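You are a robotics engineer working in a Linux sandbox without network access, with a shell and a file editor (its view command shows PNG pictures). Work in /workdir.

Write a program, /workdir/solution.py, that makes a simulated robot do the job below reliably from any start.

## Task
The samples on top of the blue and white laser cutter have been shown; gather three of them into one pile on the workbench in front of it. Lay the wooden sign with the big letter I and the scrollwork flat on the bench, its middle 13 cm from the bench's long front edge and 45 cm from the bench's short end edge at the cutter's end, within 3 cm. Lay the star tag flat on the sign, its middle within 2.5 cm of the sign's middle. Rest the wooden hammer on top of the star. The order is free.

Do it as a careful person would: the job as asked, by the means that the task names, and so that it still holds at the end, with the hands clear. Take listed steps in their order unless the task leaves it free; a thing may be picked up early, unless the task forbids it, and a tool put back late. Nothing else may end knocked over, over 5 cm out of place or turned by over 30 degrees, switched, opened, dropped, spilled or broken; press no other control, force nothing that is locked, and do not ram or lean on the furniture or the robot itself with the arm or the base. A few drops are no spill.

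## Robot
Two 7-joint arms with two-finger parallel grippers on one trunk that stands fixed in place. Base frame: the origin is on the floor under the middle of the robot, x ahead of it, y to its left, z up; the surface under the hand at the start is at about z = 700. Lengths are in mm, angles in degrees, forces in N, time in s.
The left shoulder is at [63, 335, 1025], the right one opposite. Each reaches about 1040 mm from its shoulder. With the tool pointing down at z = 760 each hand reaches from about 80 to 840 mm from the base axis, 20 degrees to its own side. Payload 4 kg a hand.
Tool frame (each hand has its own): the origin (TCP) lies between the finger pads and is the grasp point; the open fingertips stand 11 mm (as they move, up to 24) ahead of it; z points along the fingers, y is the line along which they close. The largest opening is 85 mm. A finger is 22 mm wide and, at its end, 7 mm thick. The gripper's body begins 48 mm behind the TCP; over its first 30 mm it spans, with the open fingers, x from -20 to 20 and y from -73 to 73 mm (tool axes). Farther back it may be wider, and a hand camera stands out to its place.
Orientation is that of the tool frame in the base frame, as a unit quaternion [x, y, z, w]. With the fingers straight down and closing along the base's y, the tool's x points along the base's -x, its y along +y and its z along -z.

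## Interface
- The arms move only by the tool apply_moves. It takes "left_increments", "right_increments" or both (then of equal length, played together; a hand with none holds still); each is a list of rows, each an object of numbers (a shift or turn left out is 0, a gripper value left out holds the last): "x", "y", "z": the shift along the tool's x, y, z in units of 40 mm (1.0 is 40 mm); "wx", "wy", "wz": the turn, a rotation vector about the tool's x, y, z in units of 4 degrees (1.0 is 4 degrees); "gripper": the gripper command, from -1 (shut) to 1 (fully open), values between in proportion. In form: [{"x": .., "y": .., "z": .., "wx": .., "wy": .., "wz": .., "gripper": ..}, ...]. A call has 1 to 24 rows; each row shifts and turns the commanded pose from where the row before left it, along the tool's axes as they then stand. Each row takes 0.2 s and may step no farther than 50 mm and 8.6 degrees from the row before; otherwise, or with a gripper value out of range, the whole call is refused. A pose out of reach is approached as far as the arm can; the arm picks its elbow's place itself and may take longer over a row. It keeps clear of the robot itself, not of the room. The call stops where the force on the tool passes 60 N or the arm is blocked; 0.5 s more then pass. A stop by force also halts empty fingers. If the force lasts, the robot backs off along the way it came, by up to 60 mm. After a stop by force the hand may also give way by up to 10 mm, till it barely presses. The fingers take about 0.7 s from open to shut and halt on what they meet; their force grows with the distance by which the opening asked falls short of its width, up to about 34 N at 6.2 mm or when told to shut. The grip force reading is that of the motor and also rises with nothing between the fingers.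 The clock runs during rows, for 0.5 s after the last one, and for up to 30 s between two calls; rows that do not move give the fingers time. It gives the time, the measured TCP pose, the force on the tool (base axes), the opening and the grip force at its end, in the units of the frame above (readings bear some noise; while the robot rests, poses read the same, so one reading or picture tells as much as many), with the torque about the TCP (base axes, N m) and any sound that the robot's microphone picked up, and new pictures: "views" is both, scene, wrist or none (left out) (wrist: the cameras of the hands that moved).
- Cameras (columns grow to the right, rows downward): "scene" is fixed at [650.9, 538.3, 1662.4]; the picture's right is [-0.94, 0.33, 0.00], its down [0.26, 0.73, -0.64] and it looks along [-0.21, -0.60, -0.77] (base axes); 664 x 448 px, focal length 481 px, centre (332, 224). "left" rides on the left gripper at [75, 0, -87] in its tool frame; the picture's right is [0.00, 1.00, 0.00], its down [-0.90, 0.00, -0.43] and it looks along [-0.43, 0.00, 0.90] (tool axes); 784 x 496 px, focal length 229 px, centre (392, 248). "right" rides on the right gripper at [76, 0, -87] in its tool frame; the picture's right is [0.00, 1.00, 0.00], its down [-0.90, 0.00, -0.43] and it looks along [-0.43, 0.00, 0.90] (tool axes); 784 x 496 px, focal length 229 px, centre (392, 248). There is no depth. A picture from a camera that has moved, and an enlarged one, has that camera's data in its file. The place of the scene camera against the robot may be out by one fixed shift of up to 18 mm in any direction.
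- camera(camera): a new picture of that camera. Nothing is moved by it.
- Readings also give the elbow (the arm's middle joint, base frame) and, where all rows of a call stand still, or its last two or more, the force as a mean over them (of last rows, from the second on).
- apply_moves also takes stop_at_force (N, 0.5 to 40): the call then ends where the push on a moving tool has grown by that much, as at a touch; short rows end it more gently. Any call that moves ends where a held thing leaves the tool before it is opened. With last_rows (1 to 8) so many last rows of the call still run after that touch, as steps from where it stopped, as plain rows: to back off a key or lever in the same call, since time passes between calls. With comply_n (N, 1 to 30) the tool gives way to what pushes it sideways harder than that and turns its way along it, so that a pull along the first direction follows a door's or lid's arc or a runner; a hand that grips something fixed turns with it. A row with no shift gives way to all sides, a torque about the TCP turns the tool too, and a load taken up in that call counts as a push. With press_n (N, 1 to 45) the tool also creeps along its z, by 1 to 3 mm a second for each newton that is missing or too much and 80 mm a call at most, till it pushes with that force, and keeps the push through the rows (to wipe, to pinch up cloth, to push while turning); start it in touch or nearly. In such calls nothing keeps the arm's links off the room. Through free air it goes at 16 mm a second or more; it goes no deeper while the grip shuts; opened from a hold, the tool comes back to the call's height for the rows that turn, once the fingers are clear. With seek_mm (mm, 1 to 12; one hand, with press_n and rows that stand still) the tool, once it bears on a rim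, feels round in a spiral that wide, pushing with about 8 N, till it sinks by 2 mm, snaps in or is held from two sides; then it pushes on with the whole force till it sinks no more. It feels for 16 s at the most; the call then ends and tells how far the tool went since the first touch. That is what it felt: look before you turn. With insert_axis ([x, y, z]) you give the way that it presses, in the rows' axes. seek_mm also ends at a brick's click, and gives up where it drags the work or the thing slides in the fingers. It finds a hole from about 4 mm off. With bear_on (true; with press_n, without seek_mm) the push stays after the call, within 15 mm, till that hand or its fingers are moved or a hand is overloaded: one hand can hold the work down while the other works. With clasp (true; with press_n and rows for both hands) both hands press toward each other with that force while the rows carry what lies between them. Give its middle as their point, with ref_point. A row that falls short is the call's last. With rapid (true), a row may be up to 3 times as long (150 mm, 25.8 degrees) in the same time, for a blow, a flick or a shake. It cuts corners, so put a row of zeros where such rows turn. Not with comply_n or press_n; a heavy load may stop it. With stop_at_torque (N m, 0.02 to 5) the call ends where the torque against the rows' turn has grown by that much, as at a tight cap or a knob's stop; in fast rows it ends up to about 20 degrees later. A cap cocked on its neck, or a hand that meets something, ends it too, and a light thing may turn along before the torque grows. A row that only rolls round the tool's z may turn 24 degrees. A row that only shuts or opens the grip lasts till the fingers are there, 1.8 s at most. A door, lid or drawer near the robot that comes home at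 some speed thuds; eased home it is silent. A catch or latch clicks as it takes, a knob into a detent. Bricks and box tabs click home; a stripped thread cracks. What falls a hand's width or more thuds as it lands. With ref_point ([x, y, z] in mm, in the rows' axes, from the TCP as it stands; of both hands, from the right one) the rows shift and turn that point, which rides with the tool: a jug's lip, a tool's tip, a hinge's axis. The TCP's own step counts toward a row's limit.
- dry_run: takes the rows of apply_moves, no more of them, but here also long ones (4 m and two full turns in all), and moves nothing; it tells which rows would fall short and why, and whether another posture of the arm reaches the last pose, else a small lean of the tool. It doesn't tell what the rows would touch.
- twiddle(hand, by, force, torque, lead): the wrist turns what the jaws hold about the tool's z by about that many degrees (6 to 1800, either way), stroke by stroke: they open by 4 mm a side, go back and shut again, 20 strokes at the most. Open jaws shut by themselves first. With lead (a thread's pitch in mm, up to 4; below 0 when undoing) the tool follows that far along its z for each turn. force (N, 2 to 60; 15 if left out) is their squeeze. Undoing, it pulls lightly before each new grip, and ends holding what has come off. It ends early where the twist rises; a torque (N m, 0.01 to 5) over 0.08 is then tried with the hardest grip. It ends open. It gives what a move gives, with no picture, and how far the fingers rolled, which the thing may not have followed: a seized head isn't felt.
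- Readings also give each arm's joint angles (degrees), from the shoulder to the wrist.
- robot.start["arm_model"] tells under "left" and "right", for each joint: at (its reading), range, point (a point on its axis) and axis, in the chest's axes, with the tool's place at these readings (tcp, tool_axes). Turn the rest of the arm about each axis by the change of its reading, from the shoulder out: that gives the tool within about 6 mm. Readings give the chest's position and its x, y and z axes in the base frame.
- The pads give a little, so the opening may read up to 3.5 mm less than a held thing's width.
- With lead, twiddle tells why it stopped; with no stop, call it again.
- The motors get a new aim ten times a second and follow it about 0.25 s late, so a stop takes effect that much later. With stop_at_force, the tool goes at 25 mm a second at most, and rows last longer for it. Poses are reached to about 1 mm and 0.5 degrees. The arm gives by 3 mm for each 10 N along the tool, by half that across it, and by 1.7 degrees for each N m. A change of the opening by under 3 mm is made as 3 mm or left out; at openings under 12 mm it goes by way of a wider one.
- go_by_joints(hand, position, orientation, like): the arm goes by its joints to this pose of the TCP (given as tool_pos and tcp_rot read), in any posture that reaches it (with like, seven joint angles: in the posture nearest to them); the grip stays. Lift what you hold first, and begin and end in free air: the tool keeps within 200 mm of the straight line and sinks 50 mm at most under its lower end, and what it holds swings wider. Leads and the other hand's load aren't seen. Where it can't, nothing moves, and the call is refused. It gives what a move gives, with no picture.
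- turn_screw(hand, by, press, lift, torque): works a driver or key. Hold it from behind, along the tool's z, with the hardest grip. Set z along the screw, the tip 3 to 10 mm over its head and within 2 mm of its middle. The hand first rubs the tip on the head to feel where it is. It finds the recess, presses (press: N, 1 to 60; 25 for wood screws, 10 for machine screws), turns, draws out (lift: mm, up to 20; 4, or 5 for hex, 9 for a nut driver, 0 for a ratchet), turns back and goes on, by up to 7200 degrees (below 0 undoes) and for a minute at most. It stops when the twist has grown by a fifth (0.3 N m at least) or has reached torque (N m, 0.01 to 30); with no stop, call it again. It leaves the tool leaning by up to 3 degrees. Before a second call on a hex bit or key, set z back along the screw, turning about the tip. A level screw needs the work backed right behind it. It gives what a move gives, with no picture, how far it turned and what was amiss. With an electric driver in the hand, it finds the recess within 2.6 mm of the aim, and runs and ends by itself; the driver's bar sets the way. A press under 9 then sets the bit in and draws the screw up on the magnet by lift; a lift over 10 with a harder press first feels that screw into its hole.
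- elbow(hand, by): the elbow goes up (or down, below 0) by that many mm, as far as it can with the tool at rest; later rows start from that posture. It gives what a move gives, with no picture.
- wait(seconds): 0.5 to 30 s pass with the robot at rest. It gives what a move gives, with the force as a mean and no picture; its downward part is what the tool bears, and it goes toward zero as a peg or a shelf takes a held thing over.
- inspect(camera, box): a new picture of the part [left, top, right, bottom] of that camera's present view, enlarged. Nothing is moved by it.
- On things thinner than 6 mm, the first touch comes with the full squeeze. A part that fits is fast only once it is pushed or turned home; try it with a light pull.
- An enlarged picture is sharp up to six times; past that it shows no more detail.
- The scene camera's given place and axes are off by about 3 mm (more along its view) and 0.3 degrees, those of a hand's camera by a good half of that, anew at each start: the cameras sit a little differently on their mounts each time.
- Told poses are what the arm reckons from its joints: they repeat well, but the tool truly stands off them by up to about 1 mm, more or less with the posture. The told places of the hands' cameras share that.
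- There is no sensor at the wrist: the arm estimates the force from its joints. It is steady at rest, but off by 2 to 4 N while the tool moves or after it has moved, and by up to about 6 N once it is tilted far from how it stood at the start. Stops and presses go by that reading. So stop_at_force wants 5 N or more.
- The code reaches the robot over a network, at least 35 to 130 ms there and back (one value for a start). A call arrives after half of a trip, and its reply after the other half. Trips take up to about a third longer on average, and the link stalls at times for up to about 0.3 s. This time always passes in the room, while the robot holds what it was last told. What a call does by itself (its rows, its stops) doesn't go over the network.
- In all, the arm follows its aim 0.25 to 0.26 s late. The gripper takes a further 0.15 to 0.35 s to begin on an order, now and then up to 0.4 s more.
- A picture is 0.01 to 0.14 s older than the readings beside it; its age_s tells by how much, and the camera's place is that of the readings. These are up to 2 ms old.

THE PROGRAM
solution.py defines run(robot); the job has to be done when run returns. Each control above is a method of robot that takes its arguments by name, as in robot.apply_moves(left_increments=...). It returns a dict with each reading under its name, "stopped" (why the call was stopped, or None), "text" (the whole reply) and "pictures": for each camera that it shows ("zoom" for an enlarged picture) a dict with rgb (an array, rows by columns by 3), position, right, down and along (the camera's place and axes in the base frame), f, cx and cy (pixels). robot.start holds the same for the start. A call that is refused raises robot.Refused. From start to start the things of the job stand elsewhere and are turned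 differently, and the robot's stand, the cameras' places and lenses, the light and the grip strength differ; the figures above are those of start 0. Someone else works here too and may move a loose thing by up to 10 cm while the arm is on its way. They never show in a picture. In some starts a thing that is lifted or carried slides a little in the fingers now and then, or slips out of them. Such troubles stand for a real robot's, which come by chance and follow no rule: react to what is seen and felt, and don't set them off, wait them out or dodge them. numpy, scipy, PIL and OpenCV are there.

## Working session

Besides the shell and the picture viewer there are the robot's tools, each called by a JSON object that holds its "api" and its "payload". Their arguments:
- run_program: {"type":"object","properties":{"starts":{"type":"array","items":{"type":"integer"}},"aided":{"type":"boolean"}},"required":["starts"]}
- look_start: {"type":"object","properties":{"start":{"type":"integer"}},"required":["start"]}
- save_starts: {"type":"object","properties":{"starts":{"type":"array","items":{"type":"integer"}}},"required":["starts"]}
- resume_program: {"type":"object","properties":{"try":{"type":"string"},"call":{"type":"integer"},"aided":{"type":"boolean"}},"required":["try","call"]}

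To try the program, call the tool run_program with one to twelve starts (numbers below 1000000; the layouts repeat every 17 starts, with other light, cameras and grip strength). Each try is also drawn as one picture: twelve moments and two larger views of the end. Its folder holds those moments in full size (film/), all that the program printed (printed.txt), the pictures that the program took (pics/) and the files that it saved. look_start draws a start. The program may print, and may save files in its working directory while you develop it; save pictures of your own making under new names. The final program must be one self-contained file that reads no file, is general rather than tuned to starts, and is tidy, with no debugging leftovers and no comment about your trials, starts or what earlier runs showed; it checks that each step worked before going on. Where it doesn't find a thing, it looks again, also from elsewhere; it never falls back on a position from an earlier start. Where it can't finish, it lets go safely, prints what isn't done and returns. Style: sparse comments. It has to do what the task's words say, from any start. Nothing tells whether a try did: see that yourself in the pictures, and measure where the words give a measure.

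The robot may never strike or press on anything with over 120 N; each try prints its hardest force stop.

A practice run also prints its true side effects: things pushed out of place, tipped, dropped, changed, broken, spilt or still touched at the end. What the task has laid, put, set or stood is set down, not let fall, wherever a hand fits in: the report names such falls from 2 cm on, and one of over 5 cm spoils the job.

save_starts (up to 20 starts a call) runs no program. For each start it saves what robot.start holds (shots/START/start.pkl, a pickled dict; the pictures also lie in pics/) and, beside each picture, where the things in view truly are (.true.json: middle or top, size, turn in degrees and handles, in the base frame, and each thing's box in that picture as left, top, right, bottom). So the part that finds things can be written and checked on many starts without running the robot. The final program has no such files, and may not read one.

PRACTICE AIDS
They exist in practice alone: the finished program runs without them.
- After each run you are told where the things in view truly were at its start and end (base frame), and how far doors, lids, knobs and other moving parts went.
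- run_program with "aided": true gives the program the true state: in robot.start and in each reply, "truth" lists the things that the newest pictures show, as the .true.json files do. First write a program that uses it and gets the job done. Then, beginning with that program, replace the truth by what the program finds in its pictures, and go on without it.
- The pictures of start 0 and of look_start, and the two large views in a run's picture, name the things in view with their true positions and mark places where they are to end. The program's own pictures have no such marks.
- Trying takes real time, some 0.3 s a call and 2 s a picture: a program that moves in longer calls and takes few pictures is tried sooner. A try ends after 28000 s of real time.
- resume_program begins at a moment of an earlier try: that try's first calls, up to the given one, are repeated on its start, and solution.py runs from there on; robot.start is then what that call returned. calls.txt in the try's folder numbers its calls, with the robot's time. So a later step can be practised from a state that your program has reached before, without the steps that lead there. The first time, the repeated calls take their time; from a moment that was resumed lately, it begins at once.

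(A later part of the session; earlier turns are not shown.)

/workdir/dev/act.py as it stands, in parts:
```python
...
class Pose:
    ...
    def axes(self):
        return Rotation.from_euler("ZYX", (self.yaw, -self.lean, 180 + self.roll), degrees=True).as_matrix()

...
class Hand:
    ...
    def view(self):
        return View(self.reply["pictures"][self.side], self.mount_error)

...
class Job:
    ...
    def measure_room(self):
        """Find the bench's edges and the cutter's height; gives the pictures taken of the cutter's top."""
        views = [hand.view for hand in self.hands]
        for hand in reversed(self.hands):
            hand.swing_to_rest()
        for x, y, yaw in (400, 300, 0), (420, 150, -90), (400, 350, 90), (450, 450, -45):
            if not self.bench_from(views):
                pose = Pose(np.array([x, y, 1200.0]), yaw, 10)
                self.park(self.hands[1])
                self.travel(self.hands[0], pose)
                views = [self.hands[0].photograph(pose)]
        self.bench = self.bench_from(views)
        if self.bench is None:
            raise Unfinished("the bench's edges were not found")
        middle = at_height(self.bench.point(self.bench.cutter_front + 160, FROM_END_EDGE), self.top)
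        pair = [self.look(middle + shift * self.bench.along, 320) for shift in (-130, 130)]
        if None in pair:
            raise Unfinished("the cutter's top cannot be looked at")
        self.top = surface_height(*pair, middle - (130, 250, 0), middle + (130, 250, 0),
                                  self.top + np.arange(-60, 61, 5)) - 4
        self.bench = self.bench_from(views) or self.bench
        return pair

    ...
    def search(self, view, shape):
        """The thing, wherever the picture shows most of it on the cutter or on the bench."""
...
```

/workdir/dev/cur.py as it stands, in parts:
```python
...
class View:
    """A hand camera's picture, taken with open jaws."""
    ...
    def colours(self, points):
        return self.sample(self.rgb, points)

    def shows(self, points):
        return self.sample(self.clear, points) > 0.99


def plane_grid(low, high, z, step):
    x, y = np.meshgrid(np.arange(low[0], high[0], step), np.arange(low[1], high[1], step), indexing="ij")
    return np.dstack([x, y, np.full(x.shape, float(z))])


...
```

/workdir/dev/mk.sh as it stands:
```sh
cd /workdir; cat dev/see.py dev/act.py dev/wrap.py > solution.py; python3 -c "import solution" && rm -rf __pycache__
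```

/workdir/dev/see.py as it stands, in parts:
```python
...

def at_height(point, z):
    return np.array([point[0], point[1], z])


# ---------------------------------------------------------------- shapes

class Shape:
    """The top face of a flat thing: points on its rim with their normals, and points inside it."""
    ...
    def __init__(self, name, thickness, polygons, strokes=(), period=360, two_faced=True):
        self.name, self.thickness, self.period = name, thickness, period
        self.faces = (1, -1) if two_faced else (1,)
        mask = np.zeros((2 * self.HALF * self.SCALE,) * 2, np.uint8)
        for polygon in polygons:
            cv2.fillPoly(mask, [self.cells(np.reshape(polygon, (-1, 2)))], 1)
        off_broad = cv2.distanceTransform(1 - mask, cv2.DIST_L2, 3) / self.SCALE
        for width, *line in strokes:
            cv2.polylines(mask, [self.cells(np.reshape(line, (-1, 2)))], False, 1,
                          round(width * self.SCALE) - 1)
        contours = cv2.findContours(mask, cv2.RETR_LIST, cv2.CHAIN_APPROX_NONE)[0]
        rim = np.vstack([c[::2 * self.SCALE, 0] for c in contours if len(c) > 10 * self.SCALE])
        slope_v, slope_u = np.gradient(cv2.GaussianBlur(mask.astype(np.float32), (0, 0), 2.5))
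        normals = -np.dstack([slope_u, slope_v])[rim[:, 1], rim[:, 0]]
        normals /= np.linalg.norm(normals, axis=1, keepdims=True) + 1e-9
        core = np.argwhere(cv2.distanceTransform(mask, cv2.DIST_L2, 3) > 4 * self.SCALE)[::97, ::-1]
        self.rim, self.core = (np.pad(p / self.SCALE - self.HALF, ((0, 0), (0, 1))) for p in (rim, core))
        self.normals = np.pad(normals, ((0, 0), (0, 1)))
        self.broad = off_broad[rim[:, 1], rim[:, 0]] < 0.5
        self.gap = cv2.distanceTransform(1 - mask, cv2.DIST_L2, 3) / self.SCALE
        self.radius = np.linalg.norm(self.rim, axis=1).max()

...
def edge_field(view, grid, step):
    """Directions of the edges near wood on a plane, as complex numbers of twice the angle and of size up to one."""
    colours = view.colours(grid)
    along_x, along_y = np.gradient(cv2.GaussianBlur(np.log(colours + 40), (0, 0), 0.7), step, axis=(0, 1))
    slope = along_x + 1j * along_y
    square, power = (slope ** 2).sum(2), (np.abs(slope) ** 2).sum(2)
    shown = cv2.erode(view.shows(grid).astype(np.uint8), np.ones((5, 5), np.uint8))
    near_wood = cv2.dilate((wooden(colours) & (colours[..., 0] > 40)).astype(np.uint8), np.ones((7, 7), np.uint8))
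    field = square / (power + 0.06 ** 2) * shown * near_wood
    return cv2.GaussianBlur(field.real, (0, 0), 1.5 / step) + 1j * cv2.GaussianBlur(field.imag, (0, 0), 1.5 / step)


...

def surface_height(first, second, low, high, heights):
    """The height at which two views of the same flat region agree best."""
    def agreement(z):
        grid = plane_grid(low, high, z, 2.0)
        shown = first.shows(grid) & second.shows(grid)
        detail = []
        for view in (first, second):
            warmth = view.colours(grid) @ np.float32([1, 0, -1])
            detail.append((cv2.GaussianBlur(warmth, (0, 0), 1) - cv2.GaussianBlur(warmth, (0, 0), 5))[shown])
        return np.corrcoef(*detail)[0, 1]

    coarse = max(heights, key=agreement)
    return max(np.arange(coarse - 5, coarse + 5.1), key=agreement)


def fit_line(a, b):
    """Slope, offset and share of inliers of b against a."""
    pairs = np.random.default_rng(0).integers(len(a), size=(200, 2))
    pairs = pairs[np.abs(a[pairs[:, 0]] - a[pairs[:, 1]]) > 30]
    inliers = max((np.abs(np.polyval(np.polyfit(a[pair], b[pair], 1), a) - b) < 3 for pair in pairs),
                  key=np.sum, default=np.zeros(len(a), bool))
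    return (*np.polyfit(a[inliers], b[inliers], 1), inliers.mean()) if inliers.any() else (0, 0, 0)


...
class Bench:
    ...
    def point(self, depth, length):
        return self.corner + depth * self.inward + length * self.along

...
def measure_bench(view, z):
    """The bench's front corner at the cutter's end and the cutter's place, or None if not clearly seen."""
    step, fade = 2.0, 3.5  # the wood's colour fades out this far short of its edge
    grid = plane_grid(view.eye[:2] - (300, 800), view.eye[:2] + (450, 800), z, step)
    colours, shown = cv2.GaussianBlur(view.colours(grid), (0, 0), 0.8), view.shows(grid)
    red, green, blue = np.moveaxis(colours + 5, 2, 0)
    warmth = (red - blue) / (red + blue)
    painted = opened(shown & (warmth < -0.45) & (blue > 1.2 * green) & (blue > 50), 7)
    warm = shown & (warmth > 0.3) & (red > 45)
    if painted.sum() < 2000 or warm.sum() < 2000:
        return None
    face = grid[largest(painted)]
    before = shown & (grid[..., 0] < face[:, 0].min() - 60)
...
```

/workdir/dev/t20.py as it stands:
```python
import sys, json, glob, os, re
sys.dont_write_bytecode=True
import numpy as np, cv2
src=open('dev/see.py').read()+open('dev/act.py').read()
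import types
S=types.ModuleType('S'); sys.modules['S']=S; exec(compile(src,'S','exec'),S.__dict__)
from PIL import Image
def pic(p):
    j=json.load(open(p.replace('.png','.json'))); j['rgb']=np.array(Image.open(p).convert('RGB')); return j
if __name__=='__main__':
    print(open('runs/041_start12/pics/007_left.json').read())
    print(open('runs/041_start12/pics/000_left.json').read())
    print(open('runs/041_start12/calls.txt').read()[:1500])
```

```bash
cd /workdir && cat > dev/t21.py <<'EOF'
import sys; sys.path.insert(0,'dev'); sys.dont_write_bytecode=True
from t20 import *
from multiprocessing import Pool
cv2.setNumThreads(1)
def load(d):
    ps=sorted(glob.glob(d+'/pics/*t.png'))
    first={h:pic(d+'/pics/000_%s.png'%h) for h in('left','right')}
    errs={}
    for h,p in first.items():
        ax=np.column_stack([p[k] for k in('right','down','along')])
        # tool axes from camera axes
        cam=np.array([[0,1,0],[-0.9017,0,-0.4324],[-0.4324,0,0.9017]]).T
        T=ax@np.linalg.inv(cam)
        errs[h]=(T,p)
    return ps,first
def mounts(d):
    ev=d+'/events.txt'
    if not os.path.exists(ev): return None
    m=re.search(r'mounts \[array\(\[(.*?)\]\), array\(\[(.*?)\]\)\]',open(ev).read())
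    t=re.search(r'measure_room top ([\d.]+) goal \[(.*?)\] front (\d+)',open(ev).read())
    if not m or not t: return None
    return dict(left=np.array([float(x) for x in m[1].split(',')]),right=np.array([float(x) for x in m[2].split(',')])),float(t[1]),np.array(t[2].split(),float),float(t[3])
def pair(d):
    m=mounts(d)
    if not m: return None
    ps=[p for p in sorted(glob.glob(d+'/pics/*t.png')) if not os.path.basename(p).startswith('000')]
    vs=[]
    for p in ps:
        j=pic(p); h='left' if 'left' in os.path.basename(p) else 'right'
        v=S.View(j,m[0][h])
        if 1200<v.eye[2]<1300: vs.append(v)
        if len(vs)==2: break
    if len(vs)<2: return None
    spots=[v.eye+v.axes[:,2]*0 for v in vs]
    return vs,m
if __name__=='__main__':
    import matplotlib; matplotlib.use('Agg'); import matplotlib.pyplot as plt
    for d in ['runs/041_start12','runs/038_start12','runs/041_start9','runs/041_start4']:
        (a,b),m=pair(d)
        middle=np.array([686,96,950.]) if '12' in d[-2:] else np.array([m[2][0]+375,m[2][1],950.])
        def agreement(z):
            grid=S.plane_grid(middle-(130,250,0),middle+(130,250,0),z,2.0)
            shown=a.shows(grid)&b.shows(grid); det=[]
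            for v in(a,b):
                w=v.colours(grid)@np.float32([1,0,-1]); det.append((cv2.GaussianBlur(w,(0,0),1)-cv2.GaussianBlur(w,(0,0),5))[shown])
            return np.corrcoef(*det)[0,1]
        zs=np.arange(935,985); print(d,m[1],np.round([agreement(z) for z in zs[10:40]],2))
EOF
python3 dev/t21.py
```

```text
Traceback (most recent call last):
  File "/workdir/dev/t21.py", line 37, in <module>
    import matplotlib; matplotlib.use('Agg'); import matplotlib.pyplot as plt
    ^^^^^^^^^^^^^^^^^
ModuleNotFoundError: No module named 'matplotlib'
```

```bash
cd /workdir && sed -i '/import matplotlib/d' dev/t21.py && python3 dev/t21.py
```

```text
runs/041_start12 959.0 [-0.01  0.04  0.09  0.15  0.2   0.25  0.3   0.34  0.37  0.39  0.39  0.39
  0.38  0.38  0.39  0.39  0.4   0.41  0.41  0.4   0.39  0.37  0.34  0.3
  0.25  0.17  0.08 -0.01 -0.08 -0.12]
runs/038_start12 951.0 [-0.    0.05  0.1   0.16  0.22  0.27  0.32  0.36  0.39  0.41  0.42  0.41
  0.4   0.4   0.4   0.41  0.41  0.42  0.42  0.41  0.4   0.38  0.35  0.31
  0.25  0.18  0.09 -0.   -0.08 -0.12]
runs/041_start9 952.0 [ 0.22  0.28  0.35  0.42  0.48  0.53  0.57  0.58  0.57  0.57  0.57  0.57
  0.56  0.55  0.53  0.5   0.47  0.43  0.38  0.33  0.26  0.17  0.06 -0.05
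 -0.13 -0.18 -0.2  -0.2  -0.18 -0.16]
runs/041_start4 953.0 [ 0.21  0.27  0.32  0.38  0.44  0.49  0.54  0.58  0.61  0.62  0.61  0.6
  0.59  0.58  0.57  0.57  0.55  0.54  0.52  0.49  0.46  0.43  0.39  0.35
  0.3   0.25  0.19  0.1   0.   -0.08]
```

```bash
cd /workdir && cat > dev/t22.py <<'EOF'
import sys; sys.path.insert(0,'dev'); sys.dont_write_bytecode=True
from t21 import *
def hit(v,z=950.):
    return v.eye+v.axes[:,2]*(z-v.eye[2])/v.axes[2,2]
def one(d):
    try: r=pair(d)
    except Exception as e: return None
    if not r: return None
    (a,b),m=r
    l=re.findall(r'look \[(.*?)\]',open(d+'/events.txt').read())[:2]
    middle=np.mean([np.array(x.split(),float) for x in l],0)
    low,high=middle-(130,250,0),middle+(130,250,0)
    def details(z):
        grid=S.plane_grid(low,high,z,2.0)
        shown=a.shows(grid)&b.shows(grid); det=[]
        for v in(a,b):
            w=v.colours(grid)@np.float32([1,0,-1]); det.append((cv2.GaussianBlur(w,(0,0),1)-cv2.GaussianBlur(w,(0,0),5))*shown)
        return det
    coarse=max(np.arange(890,1011,5),key=lambda z:np.corrcoef(*[x.ravel() for x in details(z)])[0,1])
    zs=np.arange(coarse-20,coarse+11.)
    out=[]
    D=[details(z) for z in zs]
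    for sig in (6,10):
        bl=lambda x:cv2.GaussianBlur(x,(0,0),sig)
        sc=np.array([bl(p*q)/np.sqrt(bl(p*p)*bl(q*q)+30**2) for p,q in D])
        good=sc.max(0)>0.6
        best=zs[sc.argmax(0)][good]
        out.append([good.mean().round(2),*np.percentile(best,(10,25,35,50))])
    return d,m[1],coarse,out
if __name__=='__main__':
    R=[r for r in Pool(2).map(one,sorted(glob.glob('runs/*'))) if r]
    for r in R[-25:]: print(r[0][5:],r[1],r[2],np.array(r[3]).tolist())
    print(len(R)); T=np.array([r[1] for r in R]); print('old',T.mean(),T.std(),T.min(),T.max())
    A=np.array([r[3] for r in R]); print(A.mean(0).round(1)); print(A.std(0).round(2)); print(A.min(0)); print(A.max(0))
EOF
time python3 dev/t22.py
```

```text
020_start46 952.0 955 [[0.64, 950.0, 951.0, 951.0, 953.0], [0.68, 950.0, 951.0, 951.0, 954.0]]
020_start48 951.0 955 [[0.69, 952.0, 953.0, 953.0, 957.0], [0.74, 953.0, 953.0, 953.0, 958.0]]
020_start49 957.0 960 [[0.77, 952.0, 953.0, 953.0, 957.0], [0.82, 952.0, 953.0, 954.0, 959.0]]
020_start51 952.0 955 [[0.69, 952.0, 953.0, 953.0, 958.0], [0.74, 952.0, 953.0, 954.0, 958.0]]
020_start56 952.0 955 [[0.7, 950.0, 952.0, 952.0, 953.0], [0.76, 951.0, 952.0, 953.0, 954.0]]
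021_start22 955.0 960 [[0.71, 952.0, 953.0, 953.0, 955.0], [0.76, 952.0, 953.0, 953.0, 957.0]]
021_start39 951.0 955 [[0.68, 951.0, 952.0, 952.0, 955.0], [0.72, 951.0, 952.0, 952.0, 956.0]]
021_start41 950.0 955 [[0.73, 951.0, 952.0, 952.0, 953.0], [0.8, 951.0, 952.0, 952.0, 956.0]]
021_start44 949.0 955 [[0.68, 950.0, 950.0, 951.0, 952.0], [0.73, 950.0, 951.0, 951.0, 952.0]]
021_start5 951.0 955 [[0.7, 950.0, 951.0, 951.0, 954.0], [0.73, 951.0, 951.0, 952.0, 955.0]]
021_start56 952.0 955 [[0.7, 950.0, 951.0, 952.0, 953.0], [0.76, 950.0, 951.0, 952.0, 954.0]]
022_start39 951.0 955 [[0.68, 950.0, 952.0, 952.0, 955.0], [0.72, 951.0, 952.0, 952.0, 955.0]]
022_start48 952.0 955 [[0.7, 953.0, 953.0, 953.0, 957.0], [0.74, 953.0, 953.0, 954.0, 958.0]]
022_start56 952.0 955 [[0.69, 949.0, 951.0, 952.0, 953.0], [0.75, 950.0, 951.0, 952.0, 954.0]]
024_start65 952.0 955 [[0.69, 952.0, 953.0, 953.0, 957.0], [0.73, 952.0, 953.0, 953.0, 957.0]]
031_start59 953.0 955 [[0.71, 951.0, 952.0, 953.0, 955.0], [0.76, 951.0, 953.0, 953.0, 957.0]]
032_start59 953.0 955 [[0.71, 951.0, 952.0, 953.0, 955.0], [0.76, 951.0, 953.0, 953.0, 957.0]]
032_start69 956.0 960 [[0.71, 952.0, 953.0, 954.0, 956.0], [0.76, 953.0, 953.0, 954.0, 959.0]]
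038_start0 955.0 960 [[0.77, 953.0, 953.0, 954.0, 957.0], [0.82, 953.0, 953.0, 954.0, 958.0]]
038_start12 951.0 955 [[0.59, 952.0, 953.0, 953.0, 958.0], [0.63, 952.0, 953.0, 953.0, 958.0]]
038_start9 951.0 955 [[0.72, 950.0, 951.0, 951.0, 954.0], [0.75, 950.0, 951.0, 951.0, 955.0]]
041_start12 959.0 960 [[0.58, 952.0, 953.0, 953.0, 958.0], [0.61, 952.0, 952.0, 953.0, 959.0]]
041_start4 953.0 955 [[0.71, 951.0, 952.0, 952.0, 955.0], [0.76, 951.0, 952.0, 952.0, 956.0]]
041_start7 951.0 955 [[0.7, 951.0, 952.0, 952.0, 954.0], [0.78, 951.0, 952.0, 953.0, 955.0]]
041_start9 952.0 955 [[0.71, 950.0, 951.0, 951.0, 954.0], [0.75, 950.0, 951.0, 951.0, 955.0]]
76
old 951.4078947368421 2.1099864777500565 947.0 959.0
[[7.000e-01 9.511e+02 9.520e+02 9.524e+02 9.551e+02]
 [7.000e-01 9.513e+02 9.521e+02 9.524e+02 9.561e+02]]
[[0.06 0.88 0.86 0.86 1.67]
 [0.06 0.82 0.81 0.86 1.79]]
[[3.30e-01 9.49e+02 9.50e+02 9.50e+02 9.50e+02]
 [4.00e-01 9.49e+02 9.50e+02 9.50e+02 9.50e+02]]
[[8.00e-01 9.53e+02 9.53e+02 9.54e+02 9.59e+02]
 [8.30e-01 9.53e+02 9.53e+02 9.54e+02 9.59e+02]]
real	0m11.416s
user	0m21.676s
sys	0m0.117s
```

```bash
cd /workdir && python3 - <<'EOF'
s=open('dev/see.py').read()
a=s.index('def surface_height'); b=s.index('def fit_line')
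s=s[:a]+'''def surface_height(first, second, low, high, heights):
    """The height of the lowest things in a region, from where two views of them agree patch by patch."""
    def details(z):
        grid = plane_grid(low, high, z, 2.0)
        shown = first.shows(grid) & second.shows(grid)
        warmths = (view.colours(grid) @ np.float32([1, 0, -1]) for view in (first, second))
        return [(blur(warmth, 1) - blur(warmth, 5)) * shown for warmth in warmths]

    rough = max(heights, key=lambda z: np.corrcoef(*map(np.ravel, details(z)))[0, 1])
    fine = rough + np.arange(-20, 11)
    agreement = np.array([blur(a * b, 10) / np.sqrt(blur(a * a, 10) * blur(b * b, 10) + 30 ** 2)
                          for a, b in map(details, fine)])
    clear = agreement.max(0) > 0.6
    return np.percentile(fine[agreement.argmax(0)[clear]], 25) if clear.any() else rough


'''+s[b:]
s=s.replace('''def at_height(point, z):
    return np.array([point[0], point[1], z])
''','''def at_height(point, z):
    return np.array([point[0], point[1], z])


def blur(image, sigma):
    return cv2.GaussianBlur(image, (0, 0), sigma)
''')
s=s.replace('cv2.GaussianBlur(mask.astype(np.float32), (0, 0), 2.5)','blur(mask.astype(np.float32), 2.5)')
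s=s.replace('cv2.GaussianBlur(np.log(colours + 40), (0, 0), 0.7)','blur(np.log(colours + 40), 0.7)')
s=s.replace('cv2.GaussianBlur(field.real, (0, 0), 1.5 / step) + 1j * cv2.GaussianBlur(field.imag, (0, 0), 1.5 / step)','blur(field.real, 1.5 / step) + 1j * blur(field.imag, 1.5 / step)')
s=s.replace('cv2.GaussianBlur(view.colours(grid), (0, 0), 0.8)','blur(view.colours(grid), 0.8)')
open('dev/see.py','w').write(s)
s=open('dev/act.py').read()
s=s.replace("self.top + np.arange(-60, 61, 5)) - 4","self.top + np.arange(-60, 61, 5)) - 2")
open('dev/act.py','w').write(s)
EOF
grep -n GaussianBlur dev/see.py dev/act.py
cat > dev/t23.py <<'EOF'
import sys; sys.path.insert(0,'dev'); sys.dont_write_bytecode=True
from t21 import *
import time
def one(d):
    try: r=pair(d)
    except Exception as e: return None
    if not r: return None
    (a,b),m=r
    l=re.findall(r'look \[(.*?)\]',open(d+'/events.txt').read())[:2]
    middle=np.mean([np.array(x.split(),float) for x in l],0)
    t=time.time()
    return S.surface_height(a,b,middle-(130,250,0),middle+(130,250,0),950+np.arange(-60,61,5))-2, time.time()-t
if __name__=='__main__':
    R=np.array([r for r in Pool(2).map(one,sorted(glob.glob('runs/*'))) if r]); print(len(R),R.mean(0),R.std(0),R.min(0),R.max(0))
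EOF
python3 dev/t23.py; cat dev/mk.sh dev/ev.sh
```

```text
dev/see.py:52:    return cv2.GaussianBlur(image, (0, 0), sigma)
76 [9.50118421e+02 2.24339642e-01] [0.81057331 0.01169654] [9.48000000e+02 2.06660271e-01] [9.51000000e+02 2.62655735e-01]
cd /workdir; cat dev/see.py dev/act.py dev/wrap.py > solution.py; python3 -c "import solution" && rm -rf __pycache__
for d in "$@"; do echo $d; grep -v -e ' search .*None' -e ' look ' -e options -e swing_to -e ' carry True' -e 'recognise s' -e 'recognise h' -e 'pick True' -e 'put_down True' $d/events.txt | cut -c1-140; done
```

```bash
cd /workdir && cat dev/see.py dev/act.py > solution.py && python3 -B -c "import solution" && awk 'length>120' solution.py | wc -l && md5sum solution.py && (python3 -m pyflakes solution.py 2>&1 | head)
```

```text
0
22d9b0de4fecb3254ad45a70e3721c99  solution.py
python3.13: No module named pyflakes
```

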